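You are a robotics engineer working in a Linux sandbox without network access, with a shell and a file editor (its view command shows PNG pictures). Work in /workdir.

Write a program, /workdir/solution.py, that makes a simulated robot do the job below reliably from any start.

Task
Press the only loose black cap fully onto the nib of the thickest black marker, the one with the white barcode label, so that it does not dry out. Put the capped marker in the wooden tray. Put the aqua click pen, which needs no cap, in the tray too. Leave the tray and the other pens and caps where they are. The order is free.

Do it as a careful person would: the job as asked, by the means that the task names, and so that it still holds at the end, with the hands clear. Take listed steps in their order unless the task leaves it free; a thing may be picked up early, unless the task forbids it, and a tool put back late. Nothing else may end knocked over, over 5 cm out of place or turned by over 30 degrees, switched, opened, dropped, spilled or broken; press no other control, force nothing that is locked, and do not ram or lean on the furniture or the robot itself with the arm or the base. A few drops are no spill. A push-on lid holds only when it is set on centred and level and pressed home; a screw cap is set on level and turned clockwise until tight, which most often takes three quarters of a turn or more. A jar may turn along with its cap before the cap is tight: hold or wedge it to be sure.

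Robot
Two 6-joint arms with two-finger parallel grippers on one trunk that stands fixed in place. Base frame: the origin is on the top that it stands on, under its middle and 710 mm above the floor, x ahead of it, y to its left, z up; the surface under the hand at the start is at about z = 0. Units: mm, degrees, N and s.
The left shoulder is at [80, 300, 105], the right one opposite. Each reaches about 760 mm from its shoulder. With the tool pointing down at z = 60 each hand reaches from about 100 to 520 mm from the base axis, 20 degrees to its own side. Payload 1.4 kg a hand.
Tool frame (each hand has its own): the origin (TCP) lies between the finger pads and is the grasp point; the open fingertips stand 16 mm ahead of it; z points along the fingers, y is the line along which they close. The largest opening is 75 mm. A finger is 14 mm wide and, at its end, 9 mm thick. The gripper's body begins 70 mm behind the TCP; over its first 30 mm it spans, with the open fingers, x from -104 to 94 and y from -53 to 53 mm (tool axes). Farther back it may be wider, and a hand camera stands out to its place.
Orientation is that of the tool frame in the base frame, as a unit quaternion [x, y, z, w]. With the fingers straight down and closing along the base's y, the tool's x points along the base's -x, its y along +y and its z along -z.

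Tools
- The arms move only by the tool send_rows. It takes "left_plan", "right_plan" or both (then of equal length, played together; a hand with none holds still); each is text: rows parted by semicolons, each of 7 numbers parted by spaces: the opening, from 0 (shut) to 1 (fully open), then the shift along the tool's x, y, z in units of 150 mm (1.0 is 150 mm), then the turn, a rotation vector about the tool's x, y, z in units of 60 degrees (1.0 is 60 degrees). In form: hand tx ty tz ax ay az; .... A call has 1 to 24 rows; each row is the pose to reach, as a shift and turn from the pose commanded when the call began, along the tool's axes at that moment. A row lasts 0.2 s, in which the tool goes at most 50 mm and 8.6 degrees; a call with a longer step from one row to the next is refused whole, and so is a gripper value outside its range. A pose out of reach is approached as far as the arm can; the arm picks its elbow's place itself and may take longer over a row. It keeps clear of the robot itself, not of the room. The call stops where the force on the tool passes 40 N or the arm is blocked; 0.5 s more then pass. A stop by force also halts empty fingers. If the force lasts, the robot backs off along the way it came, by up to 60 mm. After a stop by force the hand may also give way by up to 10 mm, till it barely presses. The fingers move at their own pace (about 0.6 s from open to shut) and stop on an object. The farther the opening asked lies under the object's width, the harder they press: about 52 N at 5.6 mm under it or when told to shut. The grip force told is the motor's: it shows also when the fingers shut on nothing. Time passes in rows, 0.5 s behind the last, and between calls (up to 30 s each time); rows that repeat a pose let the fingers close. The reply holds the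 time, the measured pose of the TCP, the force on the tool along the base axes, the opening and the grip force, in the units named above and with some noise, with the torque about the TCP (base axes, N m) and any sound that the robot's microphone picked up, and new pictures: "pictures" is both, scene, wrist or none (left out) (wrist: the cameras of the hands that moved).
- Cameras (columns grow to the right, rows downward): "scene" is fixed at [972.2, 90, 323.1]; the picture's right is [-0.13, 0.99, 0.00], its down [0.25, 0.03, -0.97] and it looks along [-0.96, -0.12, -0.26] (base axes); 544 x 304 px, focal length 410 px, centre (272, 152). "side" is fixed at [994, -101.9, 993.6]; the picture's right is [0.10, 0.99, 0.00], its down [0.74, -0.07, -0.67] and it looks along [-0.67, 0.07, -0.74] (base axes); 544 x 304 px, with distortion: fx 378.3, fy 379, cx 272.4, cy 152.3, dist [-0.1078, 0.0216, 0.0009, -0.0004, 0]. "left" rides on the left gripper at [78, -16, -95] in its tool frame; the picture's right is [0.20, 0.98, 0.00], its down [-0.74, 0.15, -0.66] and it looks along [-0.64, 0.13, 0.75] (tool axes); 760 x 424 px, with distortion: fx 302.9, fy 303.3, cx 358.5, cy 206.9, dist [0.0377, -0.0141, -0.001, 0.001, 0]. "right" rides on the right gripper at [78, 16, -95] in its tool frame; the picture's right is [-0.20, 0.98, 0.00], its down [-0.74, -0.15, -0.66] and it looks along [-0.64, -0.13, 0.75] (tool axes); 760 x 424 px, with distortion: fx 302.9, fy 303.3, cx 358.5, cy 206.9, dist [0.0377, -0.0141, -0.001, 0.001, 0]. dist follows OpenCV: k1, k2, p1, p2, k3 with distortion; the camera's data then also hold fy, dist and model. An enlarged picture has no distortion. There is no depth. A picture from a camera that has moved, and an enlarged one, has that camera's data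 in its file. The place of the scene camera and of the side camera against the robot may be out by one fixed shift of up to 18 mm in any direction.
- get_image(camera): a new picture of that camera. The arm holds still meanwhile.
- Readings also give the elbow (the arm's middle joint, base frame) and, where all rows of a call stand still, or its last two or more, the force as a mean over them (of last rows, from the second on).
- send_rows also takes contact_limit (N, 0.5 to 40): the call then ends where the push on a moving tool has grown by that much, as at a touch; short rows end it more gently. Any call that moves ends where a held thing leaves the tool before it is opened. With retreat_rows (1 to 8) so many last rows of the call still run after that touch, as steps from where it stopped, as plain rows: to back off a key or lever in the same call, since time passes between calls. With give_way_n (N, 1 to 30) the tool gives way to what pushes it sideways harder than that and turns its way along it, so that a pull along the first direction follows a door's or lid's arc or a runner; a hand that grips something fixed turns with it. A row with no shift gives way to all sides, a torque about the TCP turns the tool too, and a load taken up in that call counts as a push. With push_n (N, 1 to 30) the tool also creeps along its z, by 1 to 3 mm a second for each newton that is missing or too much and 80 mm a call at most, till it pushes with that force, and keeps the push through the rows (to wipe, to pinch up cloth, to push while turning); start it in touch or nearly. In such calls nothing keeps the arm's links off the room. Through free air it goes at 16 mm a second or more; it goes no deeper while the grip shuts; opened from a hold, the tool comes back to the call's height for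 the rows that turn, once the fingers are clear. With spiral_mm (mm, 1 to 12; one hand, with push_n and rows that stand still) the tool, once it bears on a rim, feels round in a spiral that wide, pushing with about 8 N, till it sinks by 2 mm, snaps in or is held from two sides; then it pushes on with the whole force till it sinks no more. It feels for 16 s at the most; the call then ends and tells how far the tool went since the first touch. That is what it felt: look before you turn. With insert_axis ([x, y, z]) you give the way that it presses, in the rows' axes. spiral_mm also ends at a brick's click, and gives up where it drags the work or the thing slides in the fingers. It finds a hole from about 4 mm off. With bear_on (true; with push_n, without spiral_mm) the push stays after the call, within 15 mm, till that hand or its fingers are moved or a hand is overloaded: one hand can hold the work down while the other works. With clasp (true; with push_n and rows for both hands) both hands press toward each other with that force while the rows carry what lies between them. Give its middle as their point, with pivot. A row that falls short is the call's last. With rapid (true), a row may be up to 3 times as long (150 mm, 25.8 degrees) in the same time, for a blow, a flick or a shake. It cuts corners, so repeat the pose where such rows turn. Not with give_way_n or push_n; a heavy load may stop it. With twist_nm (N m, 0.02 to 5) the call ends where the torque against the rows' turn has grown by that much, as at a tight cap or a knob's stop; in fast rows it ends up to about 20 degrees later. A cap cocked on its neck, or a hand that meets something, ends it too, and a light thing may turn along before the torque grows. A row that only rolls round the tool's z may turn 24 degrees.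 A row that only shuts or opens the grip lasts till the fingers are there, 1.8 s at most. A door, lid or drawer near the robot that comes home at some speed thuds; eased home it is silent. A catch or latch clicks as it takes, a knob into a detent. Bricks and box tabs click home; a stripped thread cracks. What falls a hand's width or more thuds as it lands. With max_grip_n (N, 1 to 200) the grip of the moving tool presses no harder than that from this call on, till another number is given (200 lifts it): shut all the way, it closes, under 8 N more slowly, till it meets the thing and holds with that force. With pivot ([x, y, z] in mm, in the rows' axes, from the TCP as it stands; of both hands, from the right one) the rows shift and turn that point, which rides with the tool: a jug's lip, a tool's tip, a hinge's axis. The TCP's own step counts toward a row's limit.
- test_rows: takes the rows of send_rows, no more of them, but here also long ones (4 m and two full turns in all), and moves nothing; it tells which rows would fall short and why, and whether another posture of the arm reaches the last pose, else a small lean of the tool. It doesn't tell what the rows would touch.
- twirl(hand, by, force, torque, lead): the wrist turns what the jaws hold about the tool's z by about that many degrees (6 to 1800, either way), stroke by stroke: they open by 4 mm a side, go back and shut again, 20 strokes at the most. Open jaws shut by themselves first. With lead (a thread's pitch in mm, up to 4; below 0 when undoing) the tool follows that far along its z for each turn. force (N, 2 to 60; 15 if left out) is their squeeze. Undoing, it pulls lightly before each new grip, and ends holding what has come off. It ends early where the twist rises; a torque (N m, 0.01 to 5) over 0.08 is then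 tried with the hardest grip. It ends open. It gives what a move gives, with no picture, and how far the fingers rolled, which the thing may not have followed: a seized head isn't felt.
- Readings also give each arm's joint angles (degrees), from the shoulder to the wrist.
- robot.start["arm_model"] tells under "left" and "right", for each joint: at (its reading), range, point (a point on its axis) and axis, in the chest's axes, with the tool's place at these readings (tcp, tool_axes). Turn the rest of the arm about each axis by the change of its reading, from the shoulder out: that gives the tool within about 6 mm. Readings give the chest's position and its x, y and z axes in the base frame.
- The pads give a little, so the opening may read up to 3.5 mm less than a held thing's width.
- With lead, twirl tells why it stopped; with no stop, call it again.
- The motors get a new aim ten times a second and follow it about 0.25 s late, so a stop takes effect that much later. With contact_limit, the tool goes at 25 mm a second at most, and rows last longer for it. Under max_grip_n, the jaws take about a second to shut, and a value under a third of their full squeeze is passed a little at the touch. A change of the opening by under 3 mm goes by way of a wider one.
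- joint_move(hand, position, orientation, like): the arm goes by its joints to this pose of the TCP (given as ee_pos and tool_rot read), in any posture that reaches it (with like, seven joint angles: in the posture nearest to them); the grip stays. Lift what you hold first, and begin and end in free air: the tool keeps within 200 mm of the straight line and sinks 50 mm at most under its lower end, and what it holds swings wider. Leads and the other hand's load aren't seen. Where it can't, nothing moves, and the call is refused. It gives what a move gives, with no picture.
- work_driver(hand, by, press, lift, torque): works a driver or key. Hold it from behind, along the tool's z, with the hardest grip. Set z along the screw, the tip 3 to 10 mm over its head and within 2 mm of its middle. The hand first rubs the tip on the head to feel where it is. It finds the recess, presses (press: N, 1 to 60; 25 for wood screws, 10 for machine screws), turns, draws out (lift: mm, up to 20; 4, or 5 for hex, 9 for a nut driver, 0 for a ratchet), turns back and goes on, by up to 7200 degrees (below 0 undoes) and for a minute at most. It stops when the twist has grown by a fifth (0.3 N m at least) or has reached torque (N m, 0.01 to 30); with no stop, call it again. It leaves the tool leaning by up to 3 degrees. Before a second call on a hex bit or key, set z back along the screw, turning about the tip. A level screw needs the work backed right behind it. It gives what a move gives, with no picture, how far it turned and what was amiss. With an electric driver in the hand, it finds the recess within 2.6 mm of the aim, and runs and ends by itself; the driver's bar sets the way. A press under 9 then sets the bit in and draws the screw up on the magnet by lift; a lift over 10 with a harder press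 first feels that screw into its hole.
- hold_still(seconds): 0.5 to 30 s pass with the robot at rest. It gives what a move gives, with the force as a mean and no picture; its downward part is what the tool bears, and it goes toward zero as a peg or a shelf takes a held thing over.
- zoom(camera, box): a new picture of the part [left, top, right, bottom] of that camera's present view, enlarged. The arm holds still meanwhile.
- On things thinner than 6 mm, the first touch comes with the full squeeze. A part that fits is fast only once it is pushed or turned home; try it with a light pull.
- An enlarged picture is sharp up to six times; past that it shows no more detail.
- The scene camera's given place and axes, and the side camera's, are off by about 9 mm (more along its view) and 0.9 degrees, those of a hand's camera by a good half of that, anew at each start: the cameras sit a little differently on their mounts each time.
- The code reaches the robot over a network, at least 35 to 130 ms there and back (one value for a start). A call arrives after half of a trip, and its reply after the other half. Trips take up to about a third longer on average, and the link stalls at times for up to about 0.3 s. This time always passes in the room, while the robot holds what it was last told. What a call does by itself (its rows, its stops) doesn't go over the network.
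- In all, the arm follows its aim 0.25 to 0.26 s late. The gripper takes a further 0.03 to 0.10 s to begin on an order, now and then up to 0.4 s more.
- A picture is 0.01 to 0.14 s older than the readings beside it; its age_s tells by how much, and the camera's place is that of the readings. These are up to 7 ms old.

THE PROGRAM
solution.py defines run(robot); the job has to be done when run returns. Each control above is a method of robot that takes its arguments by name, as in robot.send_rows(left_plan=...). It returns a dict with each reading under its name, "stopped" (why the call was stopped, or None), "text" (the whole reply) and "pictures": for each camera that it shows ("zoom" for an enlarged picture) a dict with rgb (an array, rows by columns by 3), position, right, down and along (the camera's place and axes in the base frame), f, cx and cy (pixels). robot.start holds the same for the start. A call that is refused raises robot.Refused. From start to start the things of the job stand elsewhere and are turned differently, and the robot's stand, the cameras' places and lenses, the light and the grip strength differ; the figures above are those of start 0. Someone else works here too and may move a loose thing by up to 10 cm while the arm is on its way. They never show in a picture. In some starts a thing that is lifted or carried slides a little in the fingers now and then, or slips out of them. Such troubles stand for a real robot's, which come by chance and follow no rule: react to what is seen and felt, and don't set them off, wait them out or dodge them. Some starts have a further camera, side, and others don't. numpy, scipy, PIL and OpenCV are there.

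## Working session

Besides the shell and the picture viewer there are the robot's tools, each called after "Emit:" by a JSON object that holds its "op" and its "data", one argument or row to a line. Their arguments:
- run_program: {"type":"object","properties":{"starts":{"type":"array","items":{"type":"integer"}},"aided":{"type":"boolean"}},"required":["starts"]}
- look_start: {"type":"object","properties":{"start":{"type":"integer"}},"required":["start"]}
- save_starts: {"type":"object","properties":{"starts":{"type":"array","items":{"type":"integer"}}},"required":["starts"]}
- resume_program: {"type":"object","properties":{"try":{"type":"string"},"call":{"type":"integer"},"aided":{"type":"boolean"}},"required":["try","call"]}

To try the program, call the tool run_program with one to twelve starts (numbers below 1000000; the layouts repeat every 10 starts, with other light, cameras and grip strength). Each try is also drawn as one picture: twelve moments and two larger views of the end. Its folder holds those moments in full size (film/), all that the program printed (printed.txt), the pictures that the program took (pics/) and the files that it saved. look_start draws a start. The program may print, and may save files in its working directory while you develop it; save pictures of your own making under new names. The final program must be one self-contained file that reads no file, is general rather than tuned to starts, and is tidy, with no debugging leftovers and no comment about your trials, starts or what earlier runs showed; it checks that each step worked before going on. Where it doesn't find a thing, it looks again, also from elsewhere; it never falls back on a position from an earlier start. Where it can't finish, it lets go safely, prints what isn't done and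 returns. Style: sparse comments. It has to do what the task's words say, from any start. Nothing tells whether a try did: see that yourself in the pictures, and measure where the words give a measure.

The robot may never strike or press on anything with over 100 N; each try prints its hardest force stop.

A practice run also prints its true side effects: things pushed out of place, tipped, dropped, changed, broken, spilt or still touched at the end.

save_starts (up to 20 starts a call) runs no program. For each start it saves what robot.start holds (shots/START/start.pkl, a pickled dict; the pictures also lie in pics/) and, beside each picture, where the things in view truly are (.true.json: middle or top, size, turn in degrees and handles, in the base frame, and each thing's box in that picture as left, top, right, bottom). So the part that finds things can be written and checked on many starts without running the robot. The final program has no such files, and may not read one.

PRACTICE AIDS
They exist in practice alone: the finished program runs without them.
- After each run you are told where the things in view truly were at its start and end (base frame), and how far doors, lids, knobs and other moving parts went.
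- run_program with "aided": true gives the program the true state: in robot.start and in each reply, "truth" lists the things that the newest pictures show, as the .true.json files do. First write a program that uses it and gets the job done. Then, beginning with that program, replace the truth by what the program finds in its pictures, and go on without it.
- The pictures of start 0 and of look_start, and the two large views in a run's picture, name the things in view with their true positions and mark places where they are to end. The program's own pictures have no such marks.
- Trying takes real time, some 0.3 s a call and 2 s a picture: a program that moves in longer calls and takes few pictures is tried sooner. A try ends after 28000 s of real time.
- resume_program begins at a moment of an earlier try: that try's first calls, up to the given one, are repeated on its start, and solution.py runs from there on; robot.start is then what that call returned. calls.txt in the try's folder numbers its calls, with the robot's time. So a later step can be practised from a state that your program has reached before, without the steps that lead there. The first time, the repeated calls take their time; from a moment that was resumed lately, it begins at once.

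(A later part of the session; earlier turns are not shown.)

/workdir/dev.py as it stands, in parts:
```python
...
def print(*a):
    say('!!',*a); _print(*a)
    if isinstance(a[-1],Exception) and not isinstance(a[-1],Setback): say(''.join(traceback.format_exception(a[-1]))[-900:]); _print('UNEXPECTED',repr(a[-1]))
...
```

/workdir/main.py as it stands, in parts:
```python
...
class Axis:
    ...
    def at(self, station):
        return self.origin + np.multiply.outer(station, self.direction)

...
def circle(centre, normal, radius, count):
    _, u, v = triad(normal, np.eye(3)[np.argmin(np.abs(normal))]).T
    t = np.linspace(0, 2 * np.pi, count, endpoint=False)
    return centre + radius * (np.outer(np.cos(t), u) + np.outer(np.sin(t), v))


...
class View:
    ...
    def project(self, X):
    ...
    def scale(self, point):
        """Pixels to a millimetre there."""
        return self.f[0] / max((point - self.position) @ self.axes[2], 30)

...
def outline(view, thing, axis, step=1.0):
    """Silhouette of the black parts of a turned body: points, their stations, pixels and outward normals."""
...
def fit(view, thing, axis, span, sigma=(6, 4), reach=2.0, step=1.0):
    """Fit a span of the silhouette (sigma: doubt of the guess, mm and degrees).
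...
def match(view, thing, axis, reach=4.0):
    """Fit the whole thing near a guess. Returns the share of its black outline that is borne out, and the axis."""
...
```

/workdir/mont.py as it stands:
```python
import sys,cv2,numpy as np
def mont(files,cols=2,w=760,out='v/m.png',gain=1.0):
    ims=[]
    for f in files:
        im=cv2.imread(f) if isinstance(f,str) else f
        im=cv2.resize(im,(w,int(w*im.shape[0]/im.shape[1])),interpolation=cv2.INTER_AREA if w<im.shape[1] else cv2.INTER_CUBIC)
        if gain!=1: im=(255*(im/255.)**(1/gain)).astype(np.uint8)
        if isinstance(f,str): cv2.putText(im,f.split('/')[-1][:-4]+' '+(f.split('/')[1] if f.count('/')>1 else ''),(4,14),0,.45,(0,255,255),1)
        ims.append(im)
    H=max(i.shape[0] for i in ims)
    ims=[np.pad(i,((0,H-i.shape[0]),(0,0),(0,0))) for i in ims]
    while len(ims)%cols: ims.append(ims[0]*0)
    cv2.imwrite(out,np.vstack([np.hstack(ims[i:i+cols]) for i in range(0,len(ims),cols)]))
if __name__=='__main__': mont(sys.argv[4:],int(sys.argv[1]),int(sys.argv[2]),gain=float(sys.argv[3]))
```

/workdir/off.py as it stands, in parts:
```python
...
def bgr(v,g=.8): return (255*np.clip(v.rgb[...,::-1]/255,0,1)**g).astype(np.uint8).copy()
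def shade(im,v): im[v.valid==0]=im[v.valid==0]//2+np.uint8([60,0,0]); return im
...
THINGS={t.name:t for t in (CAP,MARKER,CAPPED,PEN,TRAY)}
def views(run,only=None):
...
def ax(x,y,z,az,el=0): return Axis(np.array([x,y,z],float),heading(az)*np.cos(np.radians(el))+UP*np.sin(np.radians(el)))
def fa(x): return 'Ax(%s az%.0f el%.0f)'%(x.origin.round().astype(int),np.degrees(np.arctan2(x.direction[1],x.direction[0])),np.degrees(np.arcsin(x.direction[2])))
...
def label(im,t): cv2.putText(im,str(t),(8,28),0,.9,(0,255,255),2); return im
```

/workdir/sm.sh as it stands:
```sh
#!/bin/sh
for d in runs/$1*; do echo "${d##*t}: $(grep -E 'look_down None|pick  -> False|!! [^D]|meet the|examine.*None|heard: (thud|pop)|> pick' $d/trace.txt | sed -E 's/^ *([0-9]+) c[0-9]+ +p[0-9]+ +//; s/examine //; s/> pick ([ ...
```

Emit:
{"op": "run_program", "data": {
  "starts": [76,77,78,79,80,81,91,101,113,123,84,82]
}}

```text
start 76: the program ran to its end; ended at 298 s after 189 calls; force stops 0; side effects: none; picture: runs/036_start76/film.png
truly, at the start (base frame, mm): thick black marker middle [180.0, 169.0, 8.0], turned -180.0 degrees; wooden pen tray middle [391.0, -208.0, 12.0], turned 14.0 degrees; aqua click pen middle [460.0, 64.0, 5.0], turned -160.0 degrees; black brush pen middle [373.0, 284.0, 5.0], turned -98.0 degrees; black double marker middle [367.0, 272.0, 5.0], turned -99.0 degrees; pen holder middle [477.0, 376.0, 51.0], turned -83.0 degrees; peach gel pen middle [346.0, 265.0, 5.0], turned -99.0 degrees; black sign pen middle [357.0, 239.0, 5.0], turned -99.0 degrees; grey twin-tip pen middle [337.0, 256.0, 4.0], turned -100.0 degrees; olive gel pen middle [333.0, 329.0, 4.0], turned -94.0 degrees; long double marker cap middle [302.0, 283.0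, 6.0], turned 81.0 degrees; grey rollerball pen middle [334.0, 365.0, 5.0], turned -92.0 degrees; phone stand middle [452.0, -423.0, 37.0], turned -114.0 degrees; frosted gel pen middle [300.0, 181.0, 4.0], turned -97.0 degrees; long grey twin marker cap middle [363.0, 127.0, 12.0], turned -88.0 degrees; blue gel pen cap middle [350.0, 116.0, 9.0], turned -89.0 degrees
truly, at the end (base frame, mm): thick black marker middle [390.0, -192.0, 13.0], turned 103.0 degrees; wooden pen tray middle [391.0, -208.0, 12.0], turned 13.0 degrees; aqua click pen middle [390.0, -227.0, 10.0], turned 103.0 degrees; long double marker cap middle [302.0, 283.0, 6.0], turned 81.0 degrees; grey twin-tip pen middle [337.0, 256.0, 4.0], turned -100.0 degrees; peach gel pen middle [346.0, 265.0, 5.0], turned -99.0 degrees; black sign pen middle [357.0, 239.0, 5.0], turned -99.0 degrees; thick marker cap middle [342.0, -203.0, 14.0], turned -77.0 degrees; black double marker middle [367.0, 272.0, 5.0], turned -99.0 degrees; olive gel pen middle [333.0, 329.0, 4.0], turned -94.0 degrees; black brush pen middle [373.0, 284.0, 5.0], turned -98.0 degrees; frosted gel pen middle [300.0, 181.0, 4.0], turned -97.0 degrees; grey rollerball pen middle [334.0, 365.0, 5.0], turned -92.0 degrees; white gel pen middle [286.0, 156.0, 4.0], turned -90.0 degrees; black charcoal pencil middle [308.0, 141.0, 4.0], turned -88.0 degrees; grey twin marker middle [324.0, 126.0, 11.0], turned -88.0 degrees
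truly, parts that move: broad pen nib turns from 0 (shut) to 2 (open) degrees: 0 at the start, 0 to 0 on the way, 0 at the end; pen button slides from 0 (shut) to 5 (open) mm: -0 at the start, -0 to -0 on the way, -0 at the end; pen tip slides from 0 (shut) to 4 (open) mm: 0 at the start, 0 to 0 on the way, 0 at the end
Done: the capped marker and the aqua pen lie in the tray.

start 77: the program ran to its end; ended at 307 s after 193 calls; force stops 0; side effects: none; picture: runs/036_start77/film.png
truly, at the start (base frame, mm): thick black marker middle [180.0, 169.0, 8.0], turned -180.0 degrees; wooden pen tray middle [293.0, -252.0, 12.0], turned -123.0 degrees; aqua click pen middle [460.0, 64.0, 5.0], turned -160.0 degrees; black brush pen middle [373.0, 284.0, 5.0], turned -98.0 degrees; black double marker middle [367.0, 272.0, 5.0], turned -99.0 degrees; pen holder middle [477.0, 376.0, 51.0], turned -83.0 degrees; peach gel pen middle [346.0, 265.0, 5.0], turned -99.0 degrees; black sign pen middle [357.0, 239.0, 5.0], turned -99.0 degrees; grey twin-tip pen middle [337.0, 256.0, 4.0], turned -100.0 degrees; olive gel pen middle [333.0, 329.0, 4.0], turned -94.0 degrees; grey rollerball pen middle [334.0, 365.0, 5.0], turned -92.0 degrees; phone stand middle [452.0, -423.0, 37.0], turned -114.0 degrees; frosted gel pen middle [300.0, 181.0, 4.0], turned -97.0 degrees; charcoal pencil guard middle [369.0, 143.0, 4.0], turned -88.0 degrees; long red twin marker cap middle [362.0, 134.0, 5.0], turned -88.0 degrees; long grey twin marker cap middle [363.0, 127.0, 12.0], turned -88.0 degrees
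truly, at the end (base frame, mm): thick black marker middle [279.0, -239.0, 13.0], turned 147.0 degrees; wooden pen tray middle [293.0, -252.0, 12.0], turned -123.0 degrees; aqua click pen middle [308.0, -262.0, 10.0], turned 147.0 degrees; thick marker cap middle [252.0, -279.0, 14.0], turned 147.0 degrees; grey twin-tip pen middle [337.0, 256.0, 4.0], turned -100.0 degrees; peach gel pen middle [346.0, 265.0, 5.0], turned -99.0 degrees; black sign pen middle [357.0, 239.0, 5.0], turned -99.0 degrees; pen button middle [338.0, -215.0, 9.0], slid to -0.0 (shut 0.0, open 5.0); black double marker middle [367.0, 272.0, 5.0], turned -99.0 degrees; olive gel pen middle [333.0, 329.0, 4.0], turned -94.0 degrees; black brush pen middle [373.0, 284.0, 5.0], turned -98.0 degrees; frosted gel pen middle [300.0, 181.0, 4.0], turned -97.0 degrees; grey rollerball pen middle [334.0, 365.0, 5.0], turned -92.0 degrees; white gel pen middle [286.0, 156.0, 4.0], turned -90.0 degrees; black charcoal pencil middle [308.0, 141.0, 4.0], turned -88.0 degrees; grey twin marker middle [324.0, 126.0, 11.0], turned -88.0 degrees
truly, parts that move: broad pen nib turns from 0 (shut) to 2 (open) degrees: 0 at the start, 0 to 0 on the way, 0 at the end; pen button slides from 0 (shut) to 5 (open) mm: -0 at the start, -0 to -0 on the way, -0 at the end; pen tip slides from 0 (shut) to 4 (open) mm: 0 at the start, 0 to 0 on the way, 0 at the end
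Done: the capped marker and the aqua pen lie in the tray.

start 78: the program ran to its end; ended at 310 s after 196 calls; force stops 0; side effects: none; picture: runs/036_start78/film.png
truly, at the start (base frame, mm): thick black marker middle [180.0, 169.0, 8.0], turned -180.0 degrees; wooden pen tray middle [425.0, -163.0, 12.0], turned -156.0 degrees; aqua click pen middle [460.0, 64.0, 5.0], turned -160.0 degrees; black brush pen middle [373.0, 284.0, 5.0], turned -98.0 degrees; black double marker middle [367.0, 272.0, 5.0], turned -99.0 degrees; pen holder middle [477.0, 376.0, 51.0], turned -83.0 degrees; peach gel pen middle [346.0, 265.0, 5.0], turned -99.0 degrees; black sign pen middle [357.0, 239.0, 5.0], turned -99.0 degrees; grey twin-tip pen middle [337.0, 256.0, 4.0], turned -100.0 degrees; olive gel pen middle [333.0, 329.0, 4.0], turned -94.0 degrees; long double marker cap middle [302.0, 283.0, 6.0], turned 81.0 degrees; grey rollerball pen middle [334.0, 365.0, 5.0], turned -92.0 degrees; phone stand middle [452.0, -423.0, 37.0], turned -114.0 degrees; charcoal pencil guard middle [369.0, 143.0, 4.0], turned -88.0 degrees; frosted gel pen middle [300.0, 181.0, 4.0], turned -97.0 degrees; long red twin marker cap middle [362.0, 134.0, 5.0], turned -88.0 degrees
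truly, at the end (base frame, mm): thick black marker middle [415.0, -151.0, 14.0], turned 114.0 degrees; wooden pen tray middle [426.0, -168.0, 12.0], turned -156.0 degrees; aqua click pen middle [433.0, -184.0, 10.0], turned 113.0 degrees; long double marker cap middle [302.0, 283.0, 6.0], turned 81.0 degrees; grey twin-tip pen middle [337.0, 256.0, 4.0], turned -100.0 degrees; peach gel pen middle [346.0, 265.0, 5.0], turned -99.0 degrees; black sign pen middle [357.0, 239.0, 5.0], turned -99.0 degrees; black double marker middle [367.0, 272.0, 5.0], turned -99.0 degrees; olive gel pen middle [333.0, 329.0, 4.0], turned -94.0 degrees; black brush pen middle [373.0, 284.0, 5.0], turned -98.0 degrees; frosted gel pen middle [300.0, 181.0, 4.0], turned -97.0 degrees; grey rollerball pen middle [334.0, 365.0, 5.0], turned -92.0 degrees; thick marker cap middle [371.0, -171.0, 14.0], turned -66.0 degrees; white gel pen middle [286.0, 156.0, 4.0], turned -90.0 degrees; black charcoal pencil middle [308.0, 141.0, 4.0], turned -88.0 degrees; grey twin marker middle [324.0, 126.0, 11.0], turned -88.0 degrees
truly, parts that move: broad pen nib turns from 0 (shut) to 2 (open) degrees: 0 at the start, 0 to 0 on the way, 0 at the end; pen button slides from 0 (shut) to 5 (open) mm: -0 at the start, -0 to -0 on the way, -0 at the end; pen tip slides from 0 (shut) to 4 (open) mm: 0 at the start, 0 to 0 on the way, 0 at the end
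Done: the capped marker and the aqua pen lie in the tray.

start 79: the program ran to its end; ended at 433 s after 262 calls; force stops 0; side effects: none; picture: runs/036_start79/film.png
truly, at the start (base frame, mm): thick black marker middle [180.0, 169.0, 8.0], turned -180.0 degrees; wooden pen tray middle [428.0, -146.0, 12.0], turned -10.0 degrees; aqua click pen middle [460.0, 64.0, 5.0], turned -160.0 degrees; black brush pen middle [373.0, 284.0, 5.0], turned -98.0 degrees; black double marker middle [367.0, 272.0, 5.0], turned -99.0 degrees; pen holder middle [477.0, 376.0, 51.0], turned -83.0 degrees; peach gel pen middle [346.0, 265.0, 5.0], turned -99.0 degrees; black sign pen middle [357.0, 239.0, 5.0], turned -99.0 degrees; grey twin-tip pen middle [337.0, 256.0, 4.0], turned -100.0 degrees; olive gel pen middle [333.0, 329.0, 4.0], turned -94.0 degrees; grey rollerball pen middle [334.0, 365.0, 5.0], turned -92.0 degrees; phone stand middle [452.0, -423.0, 37.0], turned -114.0 degrees; frosted gel pen middle [300.0, 181.0, 4.0], turned -97.0 degrees; long grey twin marker cap middle [363.0, 127.0, 12.0], turned -88.0 degrees; black charcoal pencil middle [308.0, 141.0, 4.0], turned -88.0 degrees; pen button middle [441.0, 117.0, 4.0], slid to -0.0 (shut 0.0, open 5.0)
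truly, at the end (base frame, mm): thick black marker middle [431.0, -164.0, 14.0], turned 79.0 degrees; wooden pen tray middle [428.0, -146.0, 12.0], turned -10.0 degrees; aqua click pen middle [428.0, -128.0, 11.0], turned 79.0 degrees; grey twin-tip pen middle [337.0, 256.0, 4.0], turned -100.0 degrees; peach gel pen middle [346.0, 265.0, 5.0], turned -99.0 degrees; black sign pen middle [357.0, 239.0, 5.0], turned -99.0 degrees; black double marker middle [367.0, 272.0, 5.0], turned -99.0 degrees; olive gel pen middle [333.0, 329.0, 4.0], turned -94.0 degrees; black brush pen middle [373.0, 284.0, 5.0], turned -98.0 degrees; frosted gel pen middle [300.0, 181.0, 4.0], turned -97.0 degrees; grey rollerball pen middle [334.0, 365.0, 5.0], turned -92.0 degrees; white gel pen middle [286.0, 156.0, 4.0], turned -90.0 degrees; black charcoal pencil middle [308.0, 141.0, 4.0], turned -88.0 degrees; thick marker cap middle [383.0, -155.0, 14.0], turned -101.0 degrees; grey twin marker middle [324.0, 126.0, 11.0], turned -88.0 degrees; blue gel pen middle [290.0, 114.0, 9.0], turned -89.0 degrees
truly, parts that move: pen button slides from 0 (shut) to 5 (open) mm: -0 at the start, -0 to -0 on the way, -0 at the end; broad pen nib turns from 0 (shut) to 2 (open) degrees: 0 at the start, 0 to 0 on the way, 0 at the end; pen tip slides from 0 (shut) to 4 (open) mm: 0 at the start, 0 to 0 on the way, 0 at the end
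Done: the capped marker and the aqua pen lie in the tray.

start 80: the program ran to its end; ended at 347 s after 202 calls; force stops 0; side effects: none; picture: runs/036_start80/film.png
truly, at the start (base frame, mm): thick black marker middle [180.0, 169.0, 8.0], turned -180.0 degrees; wooden pen tray middle [220.0, -214.0, 12.0], turned 99.0 degrees; aqua click pen middle [460.0, 64.0, 5.0], turned -160.0 degrees; black brush pen middle [373.0, 284.0, 5.0], turned -98.0 degrees; black double marker middle [367.0, 272.0, 5.0], turned -99.0 degrees; pen holder middle [477.0, 376.0, 51.0], turned -83.0 degrees; peach gel pen middle [346.0, 265.0, 5.0], turned -99.0 degrees; black sign pen middle [357.0, 239.0, 5.0], turned -99.0 degrees; grey twin-tip pen middle [337.0, 256.0, 4.0], turned -100.0 degrees; olive gel pen middle [333.0, 329.0, 4.0], turned -94.0 degrees; grey rollerball pen middle [334.0, 365.0, 5.0], turned -92.0 degrees; phone stand middle [452.0, -423.0, 37.0], turned -114.0 degrees; frosted gel pen middle [300.0, 181.0, 4.0], turned -97.0 degrees; charcoal pencil guard middle [369.0, 143.0, 4.0], turned -88.0 degrees; long red twin marker cap middle [362.0, 134.0, 5.0], turned -88.0 degrees; long grey twin marker cap middle [363.0, 127.0, 12.0], turned -88.0 degrees
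truly, at the end (base frame, mm): thick black marker middle [202.0, -214.0, 14.0], turned -171.0 degrees; wooden pen tray middle [220.0, -214.0, 12.0], turned 99.0 degrees; aqua click pen middle [237.0, -206.0, 10.0], turned 8.0 degrees; pen button middle [246.0, -261.0, 9.0], slid to -0.0 (shut 0.0, open 5.0); grey twin-tip pen middle [337.0, 256.0, 4.0], turned -100.0 degrees; peach gel pen middle [346.0, 265.0, 5.0], turned -99.0 degrees; black sign pen middle [357.0, 239.0, 5.0], turned -99.0 degrees; thick marker cap middle [211.0, -262.0, 14.0], turned 9.0 degrees; black double marker middle [367.0, 272.0, 5.0], turned -99.0 degrees; olive gel pen middle [333.0, 329.0, 4.0], turned -94.0 degrees; black brush pen middle [373.0, 284.0, 5.0], turned -98.0 degrees; frosted gel pen middle [300.0, 181.0, 4.0], turned -97.0 degrees; grey rollerball pen middle [334.0, 365.0, 5.0], turned -92.0 degrees; white gel pen middle [286.0, 156.0, 4.0], turned -90.0 degrees; black charcoal pencil middle [308.0, 141.0, 4.0], turned -88.0 degrees; red twin marker middle [323.0, 132.0, 5.0], turned -88.0 degrees
truly, parts that move: broad pen nib turns from 0 (shut) to 2 (open) degrees: 0 at the start, 0 to 0 on the way, 0 at the end; pen button slides from 0 (shut) to 5 (open) mm: -0 at the start, -0 to -0 on the way, -0 at the end; pen tip slides from 0 (shut) to 4 (open) mm: 0 at the start, 0 to 0 on the way, 0 at the end
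Done: the capped marker and the aqua pen lie in the tray.

start 81: the program ran to its end; ended at 326 s after 207 calls; force stops 0; side effects: none; picture: runs/036_start81/film.png
truly, at the start (base frame, mm): thick black marker middle [180.0, 219.0, 8.0], turned -180.0 degrees; wooden pen tray middle [239.0, -195.0, 12.0], turned 136.0 degrees; aqua click pen middle [460.0, 114.0, 5.0], turned -160.0 degrees; black double marker middle [367.0, 322.0, 5.0], turned -99.0 degrees; black brush pen middle [373.0, 334.0, 5.0], turned -98.0 degrees; black sign pen middle [357.0, 289.0, 5.0], turned -99.0 degrees; peach gel pen middle [346.0, 315.0, 5.0], turned -99.0 degrees; phone stand middle [452.0, -373.0, 37.0], turned -114.0 degrees; grey twin-tip pen middle [337.0, 306.0, 4.0], turned -100.0 degrees; long double marker cap middle [302.0, 333.0, 6.0], turned 81.0 degrees; white gel pen cap middle [340.0, 206.0, 4.0], turned -90.0 degrees; charcoal pencil guard middle [369.0, 193.0, 4.0], turned -88.0 degrees; olive gel pen middle [333.0, 379.0, 4.0], turned -94.0 degrees; long grey twin marker cap middle [363.0, 177.0, 12.0], turned -88.0 degrees; long red twin marker cap middle [362.0, 184.0, 5.0], turned -88.0 degrees; pen holder middle [477.0, 426.0, 51.0], turned -83.0 degrees
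truly, at the end (base frame, mm): thick black marker middle [228.0, -209.0, 13.0], turned -135.0 degrees; wooden pen tray middle [239.0, -195.0, 12.0], turned 136.0 degrees; aqua click pen middle [244.0, -176.0, 9.0], turned -134.0 degrees; thick marker cap middle [263.0, -243.0, 14.0], turned -134.0 degrees; frosted gel pen middle [300.0, 231.0, 4.0], turned -97.0 degrees; pen button middle [284.0, -215.0, 10.0], slid to -0.0 (shut 0.0, open 5.0); grey twin-tip pen middle [337.0, 306.0, 4.0], turned -100.0 degrees; black sign pen middle [357.0, 289.0, 5.0], turned -99.0 degrees; white gel pen middle [286.0, 206.0, 4.0], turned -90.0 degrees; long double marker cap middle [302.0, 333.0, 6.0], turned 81.0 degrees; peach gel pen middle [346.0, 315.0, 5.0], turned -99.0 degrees; black charcoal pencil middle [308.0, 191.0, 4.0], turned -88.0 degrees; white gel pen cap middle [340.0, 206.0, 4.0], turned -90.0 degrees; grey twin marker middle [324.0, 176.0, 11.0], turned -88.0 degrees; black double marker middle [367.0, 322.0, 5.0], turned -99.0 degrees; red twin marker middle [323.0, 182.0, 5.0], turned -88.0 degrees
truly, parts that move: broad pen nib turns from 0 (shut) to 2 (open) degrees: 0 at the start, 0 to 0 on the way, 0 at the end; pen tip slides from 0 (shut) to 4 (open) mm: 0 at the start, 0 to 0 on the way, 0 at the end; pen button slides from 0 (shut) to 5 (open) mm: -0 at the start, -0 to -0 on the way, -0 at the end
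Done: the capped marker and the aqua pen lie in the tray.

start 91: the program ran to its end; ended at 678 s after 351 calls; force stops 0; side effects: none; picture: runs/036_start91/film.png
truly, at the start (base frame, mm): thick black marker middle [180.0, 219.0, 8.0], turned -180.0 degrees; wooden pen tray middle [239.0, -195.0, 12.0], turned 136.0 degrees; aqua click pen middle [460.0, 114.0, 5.0], turned -160.0 degrees; black double marker middle [367.0, 322.0, 5.0], turned -99.0 degrees; black brush pen middle [373.0, 334.0, 5.0], turned -98.0 degrees; black sign pen middle [357.0, 289.0, 5.0], turned -99.0 degrees; peach gel pen middle [346.0, 315.0, 5.0], turned -99.0 degrees; phone stand middle [452.0, -373.0, 37.0], turned -114.0 degrees; grey twin-tip pen middle [337.0, 306.0, 4.0], turned -100.0 degrees; long double marker cap middle [302.0, 333.0, 6.0], turned 81.0 degrees; charcoal pencil guard middle [369.0, 193.0, 4.0], turned -88.0 degrees; olive gel pen middle [333.0, 379.0, 4.0], turned -94.0 degrees; long grey twin marker cap middle [363.0, 177.0, 12.0], turned -88.0 degrees; long red twin marker cap middle [362.0, 184.0, 5.0], turned -88.0 degrees; pen holder middle [477.0, 426.0, 51.0], turned -83.0 degrees; frosted gel pen middle [300.0, 231.0, 4.0], turned -97.0 degrees
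truly, at the end (base frame, mm): thick black marker middle [224.0, -208.0, 14.0], turned -134.0 degrees; wooden pen tray middle [239.0, -195.0, 12.0], turned 136.0 degrees; aqua click pen middle [244.0, -173.0, 10.0], turned 46.0 degrees; thick marker cap middle [259.0, -242.0, 14.0], turned 46.0 degrees; frosted gel pen middle [300.0, 231.0, 4.0], turned -97.0 degrees; pen button middle [284.0, -212.0, 9.0], slid to -0.0 (shut 0.0, open 5.0); grey twin-tip pen middle [337.0, 306.0, 4.0], turned -100.0 degrees; black sign pen middle [357.0, 289.0, 5.0], turned -99.0 degrees; long double marker cap middle [302.0, 333.0, 6.0], turned 81.0 degrees; white gel pen middle [286.0, 206.0, 4.0], turned -90.0 degrees; peach gel pen middle [346.0, 315.0, 5.0], turned -99.0 degrees; black charcoal pencil middle [308.0, 191.0, 4.0], turned -88.0 degrees; grey twin marker middle [324.0, 176.0, 11.0], turned -88.0 degrees; black double marker middle [367.0, 322.0, 5.0], turned -99.0 degrees; red twin marker middle [323.0, 182.0, 5.0], turned -88.0 degrees; short grey twin marker cap middle [260.0, 174.0, 11.0], turned 92.0 degrees
truly, parts that move: broad pen nib turns from 0 (shut) to 2 (open) degrees: 0 at the start, 0 to 0 on the way, 0 at the end; pen button slides from 0 (shut) to 5 (open) mm: -0 at the start, -0 to -0 on the way, -0 at the end; pen tip slides from 0 (shut) to 4 (open) mm: 0 at the start, 0 to 0 on the way, 0 at the end
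Done: the capped marker and the aqua pen lie in the tray.

start 101: the program ran to its end; ended at 311 s after 191 calls; force stops 0; side effects: none; picture: runs/036_start101/film.png
truly, at the start (base frame, mm): thick black marker middle [180.0, 219.0, 8.0], turned -180.0 degrees; wooden pen tray middle [239.0, -195.0, 12.0], turned 136.0 degrees; aqua click pen middle [460.0, 114.0, 5.0], turned -160.0 degrees; black double marker middle [367.0, 322.0, 5.0], turned -99.0 degrees; black brush pen middle [373.0, 334.0, 5.0], turned -98.0 degrees; black sign pen middle [357.0, 289.0, 5.0], turned -99.0 degrees; peach gel pen middle [346.0, 315.0, 5.0], turned -99.0 degrees; phone stand middle [452.0, -373.0, 37.0], turned -114.0 degrees; grey twin-tip pen middle [337.0, 306.0, 4.0], turned -100.0 degrees; long double marker cap middle [302.0, 333.0, 6.0], turned 81.0 degrees; charcoal pencil guard middle [369.0, 193.0, 4.0], turned -88.0 degrees; olive gel pen middle [333.0, 379.0, 4.0], turned -94.0 degrees; long grey twin marker cap middle [363.0, 177.0, 12.0], turned -88.0 degrees; long red twin marker cap middle [362.0, 184.0, 5.0], turned -88.0 degrees; pen holder middle [477.0, 426.0, 51.0], turned -83.0 degrees; frosted gel pen middle [300.0, 231.0, 4.0], turned -97.0 degrees
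truly, at the end (base frame, mm): thick black marker middle [228.0, -209.0, 13.0], turned -134.0 degrees; wooden pen tray middle [239.0, -195.0, 12.0], turned 136.0 degrees; aqua click pen middle [252.0, -181.0, 10.0], turned 46.0 degrees; thick marker cap middle [262.0, -243.0, 14.0], turned -134.0 degrees; pen button middle [292.0, -220.0, 9.0], slid to -0.0 (shut 0.0, open 5.0); frosted gel pen middle [300.0, 231.0, 4.0], turned -97.0 degrees; grey twin-tip pen middle [337.0, 306.0, 4.0], turned -100.0 degrees; black sign pen middle [357.0, 289.0, 5.0], turned -99.0 degrees; white gel pen middle [286.0, 206.0, 4.0], turned -90.0 degrees; long double marker cap middle [302.0, 333.0, 6.0], turned 81.0 degrees; peach gel pen middle [346.0, 315.0, 5.0], turned -99.0 degrees; black charcoal pencil middle [308.0, 191.0, 4.0], turned -88.0 degrees; grey twin marker middle [324.0, 176.0, 11.0], turned -88.0 degrees; short grey twin marker cap middle [260.0, 174.0, 11.0], turned 92.0 degrees; black double marker middle [367.0, 322.0, 5.0], turned -99.0 degrees; blue gel pen middle [290.0, 164.0, 9.0], turned -89.0 degrees
truly, parts that move: broad pen nib turns from 0 (shut) to 2 (open) degrees: 0 at the start, 0 to 0 on the way, 0 at the end; pen button slides from 0 (shut) to 5 (open) mm: -0 at the start, -0 to -0 on the way, -0 at the end
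Done: the capped marker and the aqua pen lie in the tray.

start 113: the program ran to its end; ended at 255 s after 114 calls; force stops 0; side effects: none; picture: runs/036_start113/film.png
truly, at the start (base frame, mm): thick black marker middle [130.0, 169.0, 8.0], turned -180.0 degrees; wooden pen tray middle [387.0, -165.0, 12.0], turned -32.0 degrees; aqua click pen middle [410.0, 64.0, 5.0], turned -160.0 degrees; pen holder middle [427.0, 376.0, 51.0], turned -83.0 degrees; black brush pen middle [323.0, 284.0, 5.0], turned -98.0 degrees; black double marker middle [317.0, 272.0, 5.0], turned -99.0 degrees; phone stand middle [402.0, -423.0, 37.0], turned -114.0 degrees; peach gel pen middle [296.0, 265.0, 5.0], turned -99.0 degrees; black sign pen middle [307.0, 239.0, 5.0], turned -99.0 degrees; grey twin-tip pen middle [287.0, 256.0, 4.0], turned -100.0 degrees; olive gel pen middle [283.0, 329.0, 4.0], turned -94.0 degrees; grey rollerball pen middle [284.0, 365.0, 5.0], turned -92.0 degrees; long double marker cap middle [252.0, 283.0, 6.0], turned 81.0 degrees; white gel pen cap middle [290.0, 156.0, 4.0], turned -90.0 degrees; pen button middle [391.0, 117.0, 4.0], slid to -0.0 (shut 0.0, open 5.0); long red twin marker cap middle [312.0, 134.0, 5.0], turned -88.0 degrees
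truly, at the end (base frame, mm): thick black marker middle [115.0, 248.0, 9.0], turned -180.0 degrees; wooden pen tray middle [387.0, -165.0, 12.0], turned -32.0 degrees; aqua click pen middle [386.0, -186.0, 10.0], turned -121.0 degrees; peach gel pen middle [296.0, 265.0, 5.0], turned -99.0 degrees; black double marker middle [317.0, 272.0, 5.0], turned -99.0 degrees; grey twin-tip pen middle [287.0, 256.0, 4.0], turned -100.0 degrees; black brush pen middle [323.0, 284.0, 5.0], turned -98.0 degrees; black sign pen middle [307.0, 239.0, 5.0], turned -99.0 degrees; long double marker cap middle [252.0, 283.0, 6.0], turned 81.0 degrees; olive gel pen middle [283.0, 329.0, 4.0], turned -94.0 degrees; grey rollerball pen middle [284.0, 365.0, 5.0], turned -92.0 degrees; frosted gel pen middle [250.0, 181.0, 4.0], turned -97.0 degrees; white gel pen cap middle [290.0, 156.0, 4.0], turned -90.0 degrees; pen button middle [338.0, -157.0, 9.0], slid to -0.0 (shut 0.0, open 5.0); charcoal pencil guard middle [319.0, 143.0, 4.0], turned -88.0 degrees; white gel pen middle [236.0, 156.0, 4.0], turned -90.0 degrees
truly, parts that move: pen button slides from 0 (shut) to 5 (open) mm: -0 at the start, -0 to -0 on the way, -0 at the end; broad pen nib turns from 0 (shut) to 2 (open) degrees: 0 at the start, 0 to 0 on the way, 0 at the end
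Setback: the marker lies out of reach
Setback: the marker lies out of reach
Setback: the marker lies out of reach
Setback: the marker lies out of reach
Setback: the marker lies out of reach
Setback: the marker lies out of reach
Setback: the marker lies out of reach
Setback: the marker lies out of reach
Setback: the marker lies out of reach
Not done: the marker is not capped; the capped marker is not in the tray

start 123: the program ran to its end; ended at 363 s after 208 calls; force stops 0; side effects: none; picture: runs/036_start123/film.png
truly, at the start (base frame, mm): thick black marker middle [130.0, 169.0, 8.0], turned -180.0 degrees; wooden pen tray middle [387.0, -165.0, 12.0], turned -32.0 degrees; aqua click pen middle [410.0, 64.0, 5.0], turned -160.0 degrees; pen holder middle [427.0, 376.0, 51.0], turned -83.0 degrees; black brush pen middle [323.0, 284.0, 5.0], turned -98.0 degrees; black double marker middle [317.0, 272.0, 5.0], turned -99.0 degrees; phone stand middle [402.0, -423.0, 37.0], turned -114.0 degrees; peach gel pen middle [296.0, 265.0, 5.0], turned -99.0 degrees; black sign pen middle [307.0, 239.0, 5.0], turned -99.0 degrees; grey twin-tip pen middle [287.0, 256.0, 4.0], turned -100.0 degrees; olive gel pen middle [283.0, 329.0, 4.0], turned -94.0 degrees; grey rollerball pen middle [284.0, 365.0, 5.0], turned -92.0 degrees; long double marker cap middle [252.0, 283.0, 6.0], turned 81.0 degrees; pen button middle [391.0, 117.0, 4.0], slid to -0.0 (shut 0.0, open 5.0); long red twin marker cap middle [312.0, 134.0, 5.0], turned -88.0 degrees; long grey twin marker cap middle [313.0, 127.0, 12.0], turned -88.0 degrees
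truly, at the end (base frame, mm): thick black marker middle [384.0, -188.0, 13.0], turned 58.0 degrees; wooden pen tray middle [387.0, -165.0, 12.0], turned -32.0 degrees; aqua click pen middle [394.0, -149.0, 10.0], turned -121.0 degrees; peach gel pen middle [296.0, 265.0, 5.0], turned -99.0 degrees; black double marker middle [317.0, 272.0, 5.0], turned -99.0 degrees; grey twin-tip pen middle [287.0, 256.0, 4.0], turned -100.0 degrees; black brush pen middle [323.0, 284.0, 5.0], turned -98.0 degrees; black sign pen middle [307.0, 239.0, 5.0], turned -99.0 degrees; long double marker cap middle [252.0, 283.0, 6.0], turned 81.0 degrees; olive gel pen middle [283.0, 329.0, 4.0], turned -94.0 degrees; grey rollerball pen middle [284.0, 365.0, 5.0], turned -92.0 degrees; frosted gel pen middle [250.0, 181.0, 4.0], turned -97.0 degrees; thick marker cap middle [342.0, -162.0, 13.0], turned -122.0 degrees; white gel pen cap middle [290.0, 156.0, 4.0], turned -90.0 degrees; charcoal pencil guard middle [319.0, 143.0, 4.0], turned -88.0 degrees; white gel pen middle [236.0, 156.0, 4.0], turned -90.0 degrees
truly, parts that move: pen button slides from 0 (shut) to 5 (open) mm: -0 at the start, -0 to -0 on the way, -0 at the end; broad pen nib turns from 0 (shut) to 2 (open) degrees: 0 at the start, 0 to 0 on the way, 0 at the end
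Setback: the marker slipped from the left hand
Done: the capped marker and the aqua pen lie in the tray.

start 84: the program ran to its end; ended at 277 s after 166 calls; force stops 0; side effects: none; picture: runs/036_start84/film.png
truly, at the start (base frame, mm): thick black marker middle [180.0, 119.0, 8.0], turned -180.0 degrees; wooden pen tray middle [256.0, -290.0, 12.0], turned 112.0 degrees; aqua click pen middle [460.0, 14.0, 5.0], turned -160.0 degrees; pen holder middle [477.0, 326.0, 51.0], turned -83.0 degrees; black brush pen middle [373.0, 234.0, 5.0], turned -98.0 degrees; grey rollerball pen middle [334.0, 315.0, 5.0], turned -92.0 degrees; olive gel pen middle [333.0, 279.0, 4.0], turned -94.0 degrees; black double marker middle [367.0, 222.0, 5.0], turned -99.0 degrees; peach gel pen middle [346.0, 215.0, 5.0], turned -99.0 degrees; grey twin-tip pen middle [337.0, 206.0, 4.0], turned -100.0 degrees; long double marker cap middle [302.0, 233.0, 6.0], turned 81.0 degrees; black sign pen middle [357.0, 189.0, 5.0], turned -99.0 degrees; phone stand middle [452.0, -473.0, 37.0], turned -114.0 degrees; frosted gel pen middle [300.0, 131.0, 4.0], turned -97.0 degrees; white gel pen cap middle [340.0, 106.0, 4.0], turned -90.0 degrees; long red twin marker cap middle [362.0, 84.0, 5.0], turned -88.0 degrees
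truly, at the end (base frame, mm): thick black marker middle [236.0, -302.0, 13.0], turned -158.0 degrees; wooden pen tray middle [251.0, -293.0, 12.0], turned 112.0 degrees; aqua click pen middle [258.0, -289.0, 9.0], turned -157.0 degrees; long double marker cap middle [302.0, 233.0, 6.0], turned 81.0 degrees; olive gel pen middle [333.0, 279.0, 4.0], turned -94.0 degrees; pen button middle [281.0, -340.0, 10.0], slid to -0.0 (shut 0.0, open 5.0); grey rollerball pen middle [334.0, 315.0, 5.0], turned -92.0 degrees; thick marker cap middle [255.0, -348.0, 14.0], turned 22.0 degrees; peach gel pen middle [346.0, 215.0, 5.0], turned -99.0 degrees; grey twin-tip pen middle [337.0, 206.0, 4.0], turned -100.0 degrees; black double marker middle [367.0, 222.0, 5.0], turned -99.0 degrees; black brush pen middle [373.0, 234.0, 5.0], turned -98.0 degrees; black sign pen middle [357.0, 189.0, 5.0], turned -99.0 degrees; frosted gel pen middle [300.0, 131.0, 4.0], turned -97.0 degrees; white gel pen middle [286.0, 106.0, 4.0], turned -90.0 degrees; pen holder middle [477.0, 326.0, 51.0], turned -83.0 degrees
truly, parts that move: left table drawer slides from 0 (shut) to 280 (open) mm: 0 at the start, 0 to 0 on the way, 0 at the end; broad pen nib turns from 0 (shut) to 2 (open) degrees: 0 at the start, 0 to 0 on the way, 0 at the end; pen button slides from 0 (shut) to 5 (open) mm: -0 at the start, -0 to -0 on the way, -0 at the end
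Done: the capped marker and the aqua pen lie in the tray.

start 82: the program ran to its end; ended at 387 s after 234 calls; force stops 0; side effects: none; picture: runs/036_start82/film.png
truly, at the start (base frame, mm): thick black marker middle [180.0, 169.0, 8.0], turned -180.0 degrees; wooden pen tray middle [260.0, -250.0, 12.0], turned -73.0 degrees; aqua click pen middle [460.0, 64.0, 5.0], turned -160.0 degrees; black brush pen middle [373.0, 284.0, 5.0], turned -98.0 degrees; black double marker middle [367.0, 272.0, 5.0], turned -99.0 degrees; pen holder middle [477.0, 376.0, 51.0], turned -83.0 degrees; peach gel pen middle [346.0, 265.0, 5.0], turned -99.0 degrees; black sign pen middle [357.0, 239.0, 5.0], turned -99.0 degrees; grey twin-tip pen middle [337.0, 256.0, 4.0], turned -100.0 degrees; olive gel pen middle [333.0, 329.0, 4.0], turned -94.0 degrees; long double marker cap middle [302.0, 283.0, 6.0], turned 81.0 degrees; grey rollerball pen middle [334.0, 365.0, 5.0], turned -92.0 degrees; phone stand middle [452.0, -423.0, 37.0], turned -114.0 degrees; white gel pen cap middle [340.0, 156.0, 4.0], turned -90.0 degrees; frosted gel pen middle [300.0, 181.0, 4.0], turned -97.0 degrees; charcoal pencil guard middle [369.0, 143.0, 4.0], turned -88.0 degrees
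truly, at the end (base frame, mm): thick black marker middle [232.0, -251.0, 14.0], turned -164.0 degrees; wooden pen tray middle [253.0, -252.0, 12.0], turned -73.0 degrees; aqua click pen middle [270.0, -248.0, 9.0], turned -164.0 degrees; pen button middle [285.0, -301.0, 9.0], slid to -0.0 (shut 0.0, open 5.0); long double marker cap middle [302.0, 283.0, 6.0], turned 81.0 degrees; thick marker cap middle [245.0, -298.0, 13.0], turned -164.0 degrees; grey twin-tip pen middle [337.0, 256.0, 4.0], turned -100.0 degrees; peach gel pen middle [346.0, 265.0, 5.0], turned -99.0 degrees; black sign pen middle [357.0, 239.0, 5.0], turned -99.0 degrees; black double marker middle [367.0, 272.0, 5.0], turned -99.0 degrees; olive gel pen middle [333.0, 329.0, 4.0], turned -94.0 degrees; black brush pen middle [373.0, 284.0, 5.0], turned -98.0 degrees; frosted gel pen middle [300.0, 181.0, 4.0], turned -97.0 degrees; grey rollerball pen middle [334.0, 365.0, 5.0], turned -92.0 degrees; white gel pen middle [286.0, 156.0, 4.0], turned -90.0 degrees; white gel pen cap middle [340.0, 156.0, 4.0], turned -90.0 degrees
truly, parts that move: broad pen nib turns from 0 (shut) to 2 (open) degrees: 0 at the start, 0 to 0 on the way, 0 at the end; pen button slides from 0 (shut) to 5 (open) mm: -0 at the start, -0 to -0 on the way, -0 at the end; pen tip slides from 0 (shut) to 4 (open) mm: 0 at the start, 0 to 0 on the way, 0 at the end
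Setback: the cap slipped from the right hand
Done: the capped marker and the aqua pen lie in the tray.
```

```bash
cd /workdir && W=260 ./sm.sh 036; grep -v -E ' (match) ' runs/036_start91/trace.txt | grep -E 'find|examine|sightings|!!|TEXT' | sed 's/  */ /g' | cut -c1-110 | sed -n 20,75p
```

```text
101: marker:l;cap:r;capped:r;aqua:l;aqua:r;
113: marker:l;MEET;MEET;MISS;!! the marker lies out of reach;!! the marker lies out of reach;!! the marker lies out of reach;!! the marker lies out of reach;!! the marker lies out of reach;!! the marker lies out of reach;!! the marker lies out of reach;!! the marke
123: marker:l;MEET;MEET;MEET;MISS;marker:l;MEET;MEET;!! the marker slipped from the left hand;marker:l;cap:r;capped:r;aqua:r;
76: marker:l;cap:r;capped:r;aqua:l;aqua:r;
77: marker:l;cap:r;capped:r;aqua:l;aqua:r;
78: marker:l;cap:r;capped:r;aqua:l;aqua:r;
79: marker:l;cap None;cap None;cap None;cap None;cap None;cap:r;capped:r;aqua:l;aqua:r;
80: marker:l;cap:r;capped:r;aqua:l;aqua:r;
81: marker:l;cap:r;capped:r;aqua:l;gone;MISS;aqua:l;aqua:r;
82: marker:l;cap:r;!! the cap slipped from the right hand;cap:r;capped:r;aqua:l;aqua:r;gone;MISS;aqua:r;
84: marker:l;cap:r;capped:r;aqua:r;
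91: marker None;marker None;marker None;marker None;marker None;marker None;marker None;marker None;marker None;marker None;marker:l;cap:r;capped:r;aqua:l;aqua:r;
 90 c42 p12 sightings marker [[0.36 Ax([ 475 -368 8] az25 el0)]]
 94 c44 p13 sightings marker [[0.45 Ax([ 701 -336 8] az-125 el0)]]
 102 c47 p14 sightings marker [[0.25598577 Ax([ 704 -376 8] az135 el0)]]
 102 c47 p14 examine marker None
 109 c51 p15 sightings marker [[0.49 Ax([ 474 -370 8] az20 el0)]]
 115 c54 p16 sightings marker [[0.40 Ax([ 499 -348 8] az-145 el0)]]
 124 c57 p17 sightings marker [[0.46 Ax([ 485 -352 8] az-105 el0)]]
 124 c58 p18 examine marker None
 132 c61 p19 sightings marker [[0.35 Ax([ 349 -345 8] az175 el0)]]
 138 c64 p20 sightings marker [[0.61 Ax([ 480 -374 1] az37 el-1)]]
 143 c66 p21 sightings marker [[0.55 Ax([ 479 -343 4] az-98 el1)]]
 151 c69 p22 sightings marker [[0.47 Ax([ 437 -413 8] az105 el0)]]
 155 c71 p23 sightings marker [[0.30 Ax([ 435 -405 8] az100 el0)]]
 155 c71 p23 examine marker None
 164 c74 p24 sightings marker [[0.43 Ax([ 435 -391 8] az-115 el0)]]
 171 c77 p25 sightings marker [[0.44 Ax([273 -35 8] az60 el0)]]
 177 c80 p26 sightings marker [[0.52 Ax([235 -17 8] az160 el0)]]
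 184 c83 p27 sightings marker [[0.44 Ax([203 2 8] az35 el0)]]
 187 c85 p28 sightings marker [[0.56 Ax([256 153 11] az4 el3)]]
 192 c87 p29 sightings marker [[0.42 Ax([351 206 8] az-175 el0)]]
 196 c90 p30 sightings marker [[0.60 Ax([381 282 17] az160 el3)]]
 202 c93 p31 sightings marker [[0.4191221 Ax([315 182 8] az70 el0)]]
 206 c95 p32 sightings marker [[0.52 Ax([280 349 8] az-10 el0)]]
 206 c95 p32 examine marker None
 214 c98 p33 sightings marker [[0.63 Ax([105 4 5] az-2 el0)]]
 226 c103 p34 sightings marker [[0.46 Ax([194 10 8] az5 el0)]]
 238 c106 p35 sightings marker [[0.51 Ax([225 18 8] az-160 el0)]]
 244 c109 p36 sightings marker [[0.36 Ax([200 11 8] az10 el0)]]
 244 c109 p36 examine marker None
 253 c112 p37 sightings marker []
 259 c114 p38 sightings marker [[0.22987069 Ax([ 70 -397 8] az-10 el0)]]
 265 c116 p39 sightings marker []
 269 c118 p40 sightings marker []
 274 c120 p41 sightings marker []
 278 c123 p42 sightings marker [[0.64 Ax([234 -17 3] az153 el-2)]]
 288 c126 p43 sightings marker [[0.49 Ax([ 160 -167 8] az-115 el0)]]
 298 c129 p44 sightings marker [[0.23544832 Ax([ 197 -142 8] az-145 el0)]]
 298 c129 p44 examine marker None
 306 c133 p45 sightings marker [[0.51 Ax([ 218 -281 8] az5 el0)]]
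 313 c137 p46 sightings marker [[0.33 Ax([ 211 -330 8] az-10 el0)]]
 313 c137 p46 examine marker None
 318 c140 p47 sightings marker [[0.40 Ax([ 94 -343 8] az95 el0)]]
 328 c144 p48 sightings marker []
 334 c146 p49 sightings marker []
 338 c149 p50 sightings marker []
 343 c152 p51 sightings marker [[0.35 Ax([ 125 -331 8] az-80 el0)]]
 346 c154 p52 sightings marker [[0.63 Ax([129 -1 13] az7 el-1)]]
 353 c157 p53 sightings marker [[0.54 Ax([381 149 8] az-170 el0)]]
 359 c160 p54 sightings marker [[0.40 Ax([357 210 8] az-175 el0)]]
 362 c162 p55 sightings marker [[0.59 Ax([402 292 0] az162 el2)]]
 367 c164 p56 sightings marker [[0.42742532 Ax([378 314 8] az125 el0)]]
 373 c167 p57 sightings marker [[0.49 Ax([398 331 8] az-180 el0)]]
 378 c170 p59 sightings marker [[0.55 Ax([403 329 8] az175 el0)]]
 378 c171 p60 examine marker None
 384 c173 p61 sightings marker [[0.29696736 Ax([215 -13 8] az50 el0)]]
 391 c177 p62 sightings marker [[0.51 Ax([164 -85 8] az60 el0)]]
```

```bash
cd /workdir && grep -v -E ' (match) ' runs/036_start91/trace.txt | grep -E 'sightings marker|examine marker|find|look_down' | sed 's/  */ /g' | cut -c1-100 | (head -16; echo ...; grep -A3 -B3 -E 'examine marker Ax' ); echo; grep -v -E ' (match) ' runs/036_start79/trace.txt | grep -E 'sightings cap |examine cap ' | sed 's/  */ /g' | cut -c1-100 | (head -9; echo ...; tail -4); ls -la runs/036_start{91,79}/log.pkl
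```

```text
 8 c8 p1 sightings marker [[0.3533382 Ax([323 195 8] az60 el0)]]
 17 c10 p2 sightings marker [[0.76 Ax([195 185 14] az88 el3)]]
 25 c13 p3 sightings marker [[0.45 Ax([230 6 8] az120 el0)]]
 36 c18 p4 sightings marker [[0.49 Ax([236 1 8] az-165 el0)]]
 42 c21 p5 sightings marker [[0.49 Ax([197 -27 8] az55 el0)]]
 48 c23 p6 sightings marker [[0.46 Ax([262 149 8] az-25 el0)]]
 54 c25 p7 sightings marker [[0.92 Ax([ 425 -413 9] az14 el-2)]]
 60 c27 p7 > find marker [[left [ 1. 0. -0.2]] [left [ 0.9 0. -0.4]] [left [ 1. 0. -0.]]]
 63 c30 p8 sightings marker [[0.28132194 Ax([ 452 -380 8] az120 el0)]]
 63 c30 p8 examine marker None
 69 c33 p9 sightings marker [[0.48 Ax([ 457 -390 8] az125 el0)]]
 77 c36 p10 sightings marker [[0.30 Ax([ 489 -353 8] az-120 el0)]]
 77 c36 p10 examine marker None
 84 c39 p11 sightings marker [[0.41 Ax([ 689 -340 8] az-100 el0)]]
 90 c42 p12 sightings marker [[0.36 Ax([ 475 -368 8] az25 el0)]]
 94 c44 p13 sightings marker [[0.45 Ax([ 701 -336 8] az-125 el0)]]
...

 8 c7 p1 sightings cap [[0.65 Ax([436 266 -2] az162 el-5)]]
 16 c9 p2 sightings cap [[0.95 Ax([247 115 6] az-1 el4)]]
 66 c41 p11 sightings cap [[0.37 Ax([276 17 8] az55 el0)]]
 66 c41 p11 examine cap None
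 76 c45 p12 sightings cap [[0.77 Ax([398 276 10] az151 el-10)]]
 83 c48 p13 sightings cap [[0.66 Ax([366 307 -8] az-27 el11)]]
 89 c51 p15 sightings cap [[0.70 Ax([403 280 3] az150 el-9)]]
 89 c52 p16 examine cap None
 95 c54 p17 sightings cap [[0.75 Ax([374 301 -4] az-25 el8)]]
...
-rw-r--r-- 1 agent agent 27410330 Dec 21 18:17 runs/036_start79/log.pkl
-rw-r--r-- 1 agent agent 37631070 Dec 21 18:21 runs/036_start91/log.pkl
```

```bash
cd /workdir && cat > t48.py <<'E'
from off import *
ims=[]
for run,k,th,a in eval(sys.argv[1]):
    v=views(run,[k])[k-1]; th=THINGS[th]; q,b=match(v,th,ax(*a),3); X,S,uv,N=outline(v,th,b); _,S2,good=fit(v,th,b,(0,th.length),(10,4))
    c=v.project(b.at(th.length/2)); z=min(5,500/(v.scale(b.at(th.length/2))*(th.length+30))); M=np.array([[z,0,300-z*c[0]],[0,z,220-z*c[1]]])
    im=cv2.warpAffine(shade(bgr(v,.6),v),M,(600,440),flags=cv2.INTER_CUBIC)
    for u,g in zip(uv,good): cv2.circle(im,tuple(np.round(M@np.r_[u,1]).astype(int)),1,(0,255,0) if g else (0,0,255),-1)
    print(run,k,round(q,2),fa(b),'px/mm %.1f'%v.scale(b.origin),len(good)); ims.append(label(im,k))
mont(ims,min(len(ims),3),500)
E
python3 t48.py "[('036_start91',7,'marker',(425,-413,9,14)),('036_start91',2,'marker',(195,185,14,88)),('036_start79',2,'cap',(247,115,6,-1,4))]"; grep -E 'examine (marker|cap) Ax' runs/036_start91/trace.txt runs/036_start79/trace.txt | cut -c1-120
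```

```text
036_start91 7 0.88 Ax([ 433 -417    3] az16 el-2) px/mm 0.9 85
036_start91 2 0.76 Ax([195 185  15] az88 el3) px/mm 1.2 122
036_start79 2 0.93 Ax([250 113   3] az-1 el4) px/mm 0.9 91
runs/036_start91/trace.txt:  404 c184 p65    examine marker Ax([178 176  20] az88 el0)
runs/036_start91/trace.txt:  428 c199 p69    examine cap Ax([221  -1  13] az177 el0)
runs/036_start79/trace.txt:   44 c28  p8     examine marker Ax([180 102  14] az86 el0)
runs/036_start79/trace.txt:  199 c111 p43    examine cap Ax([216 -55   7] az-177 el0)
```

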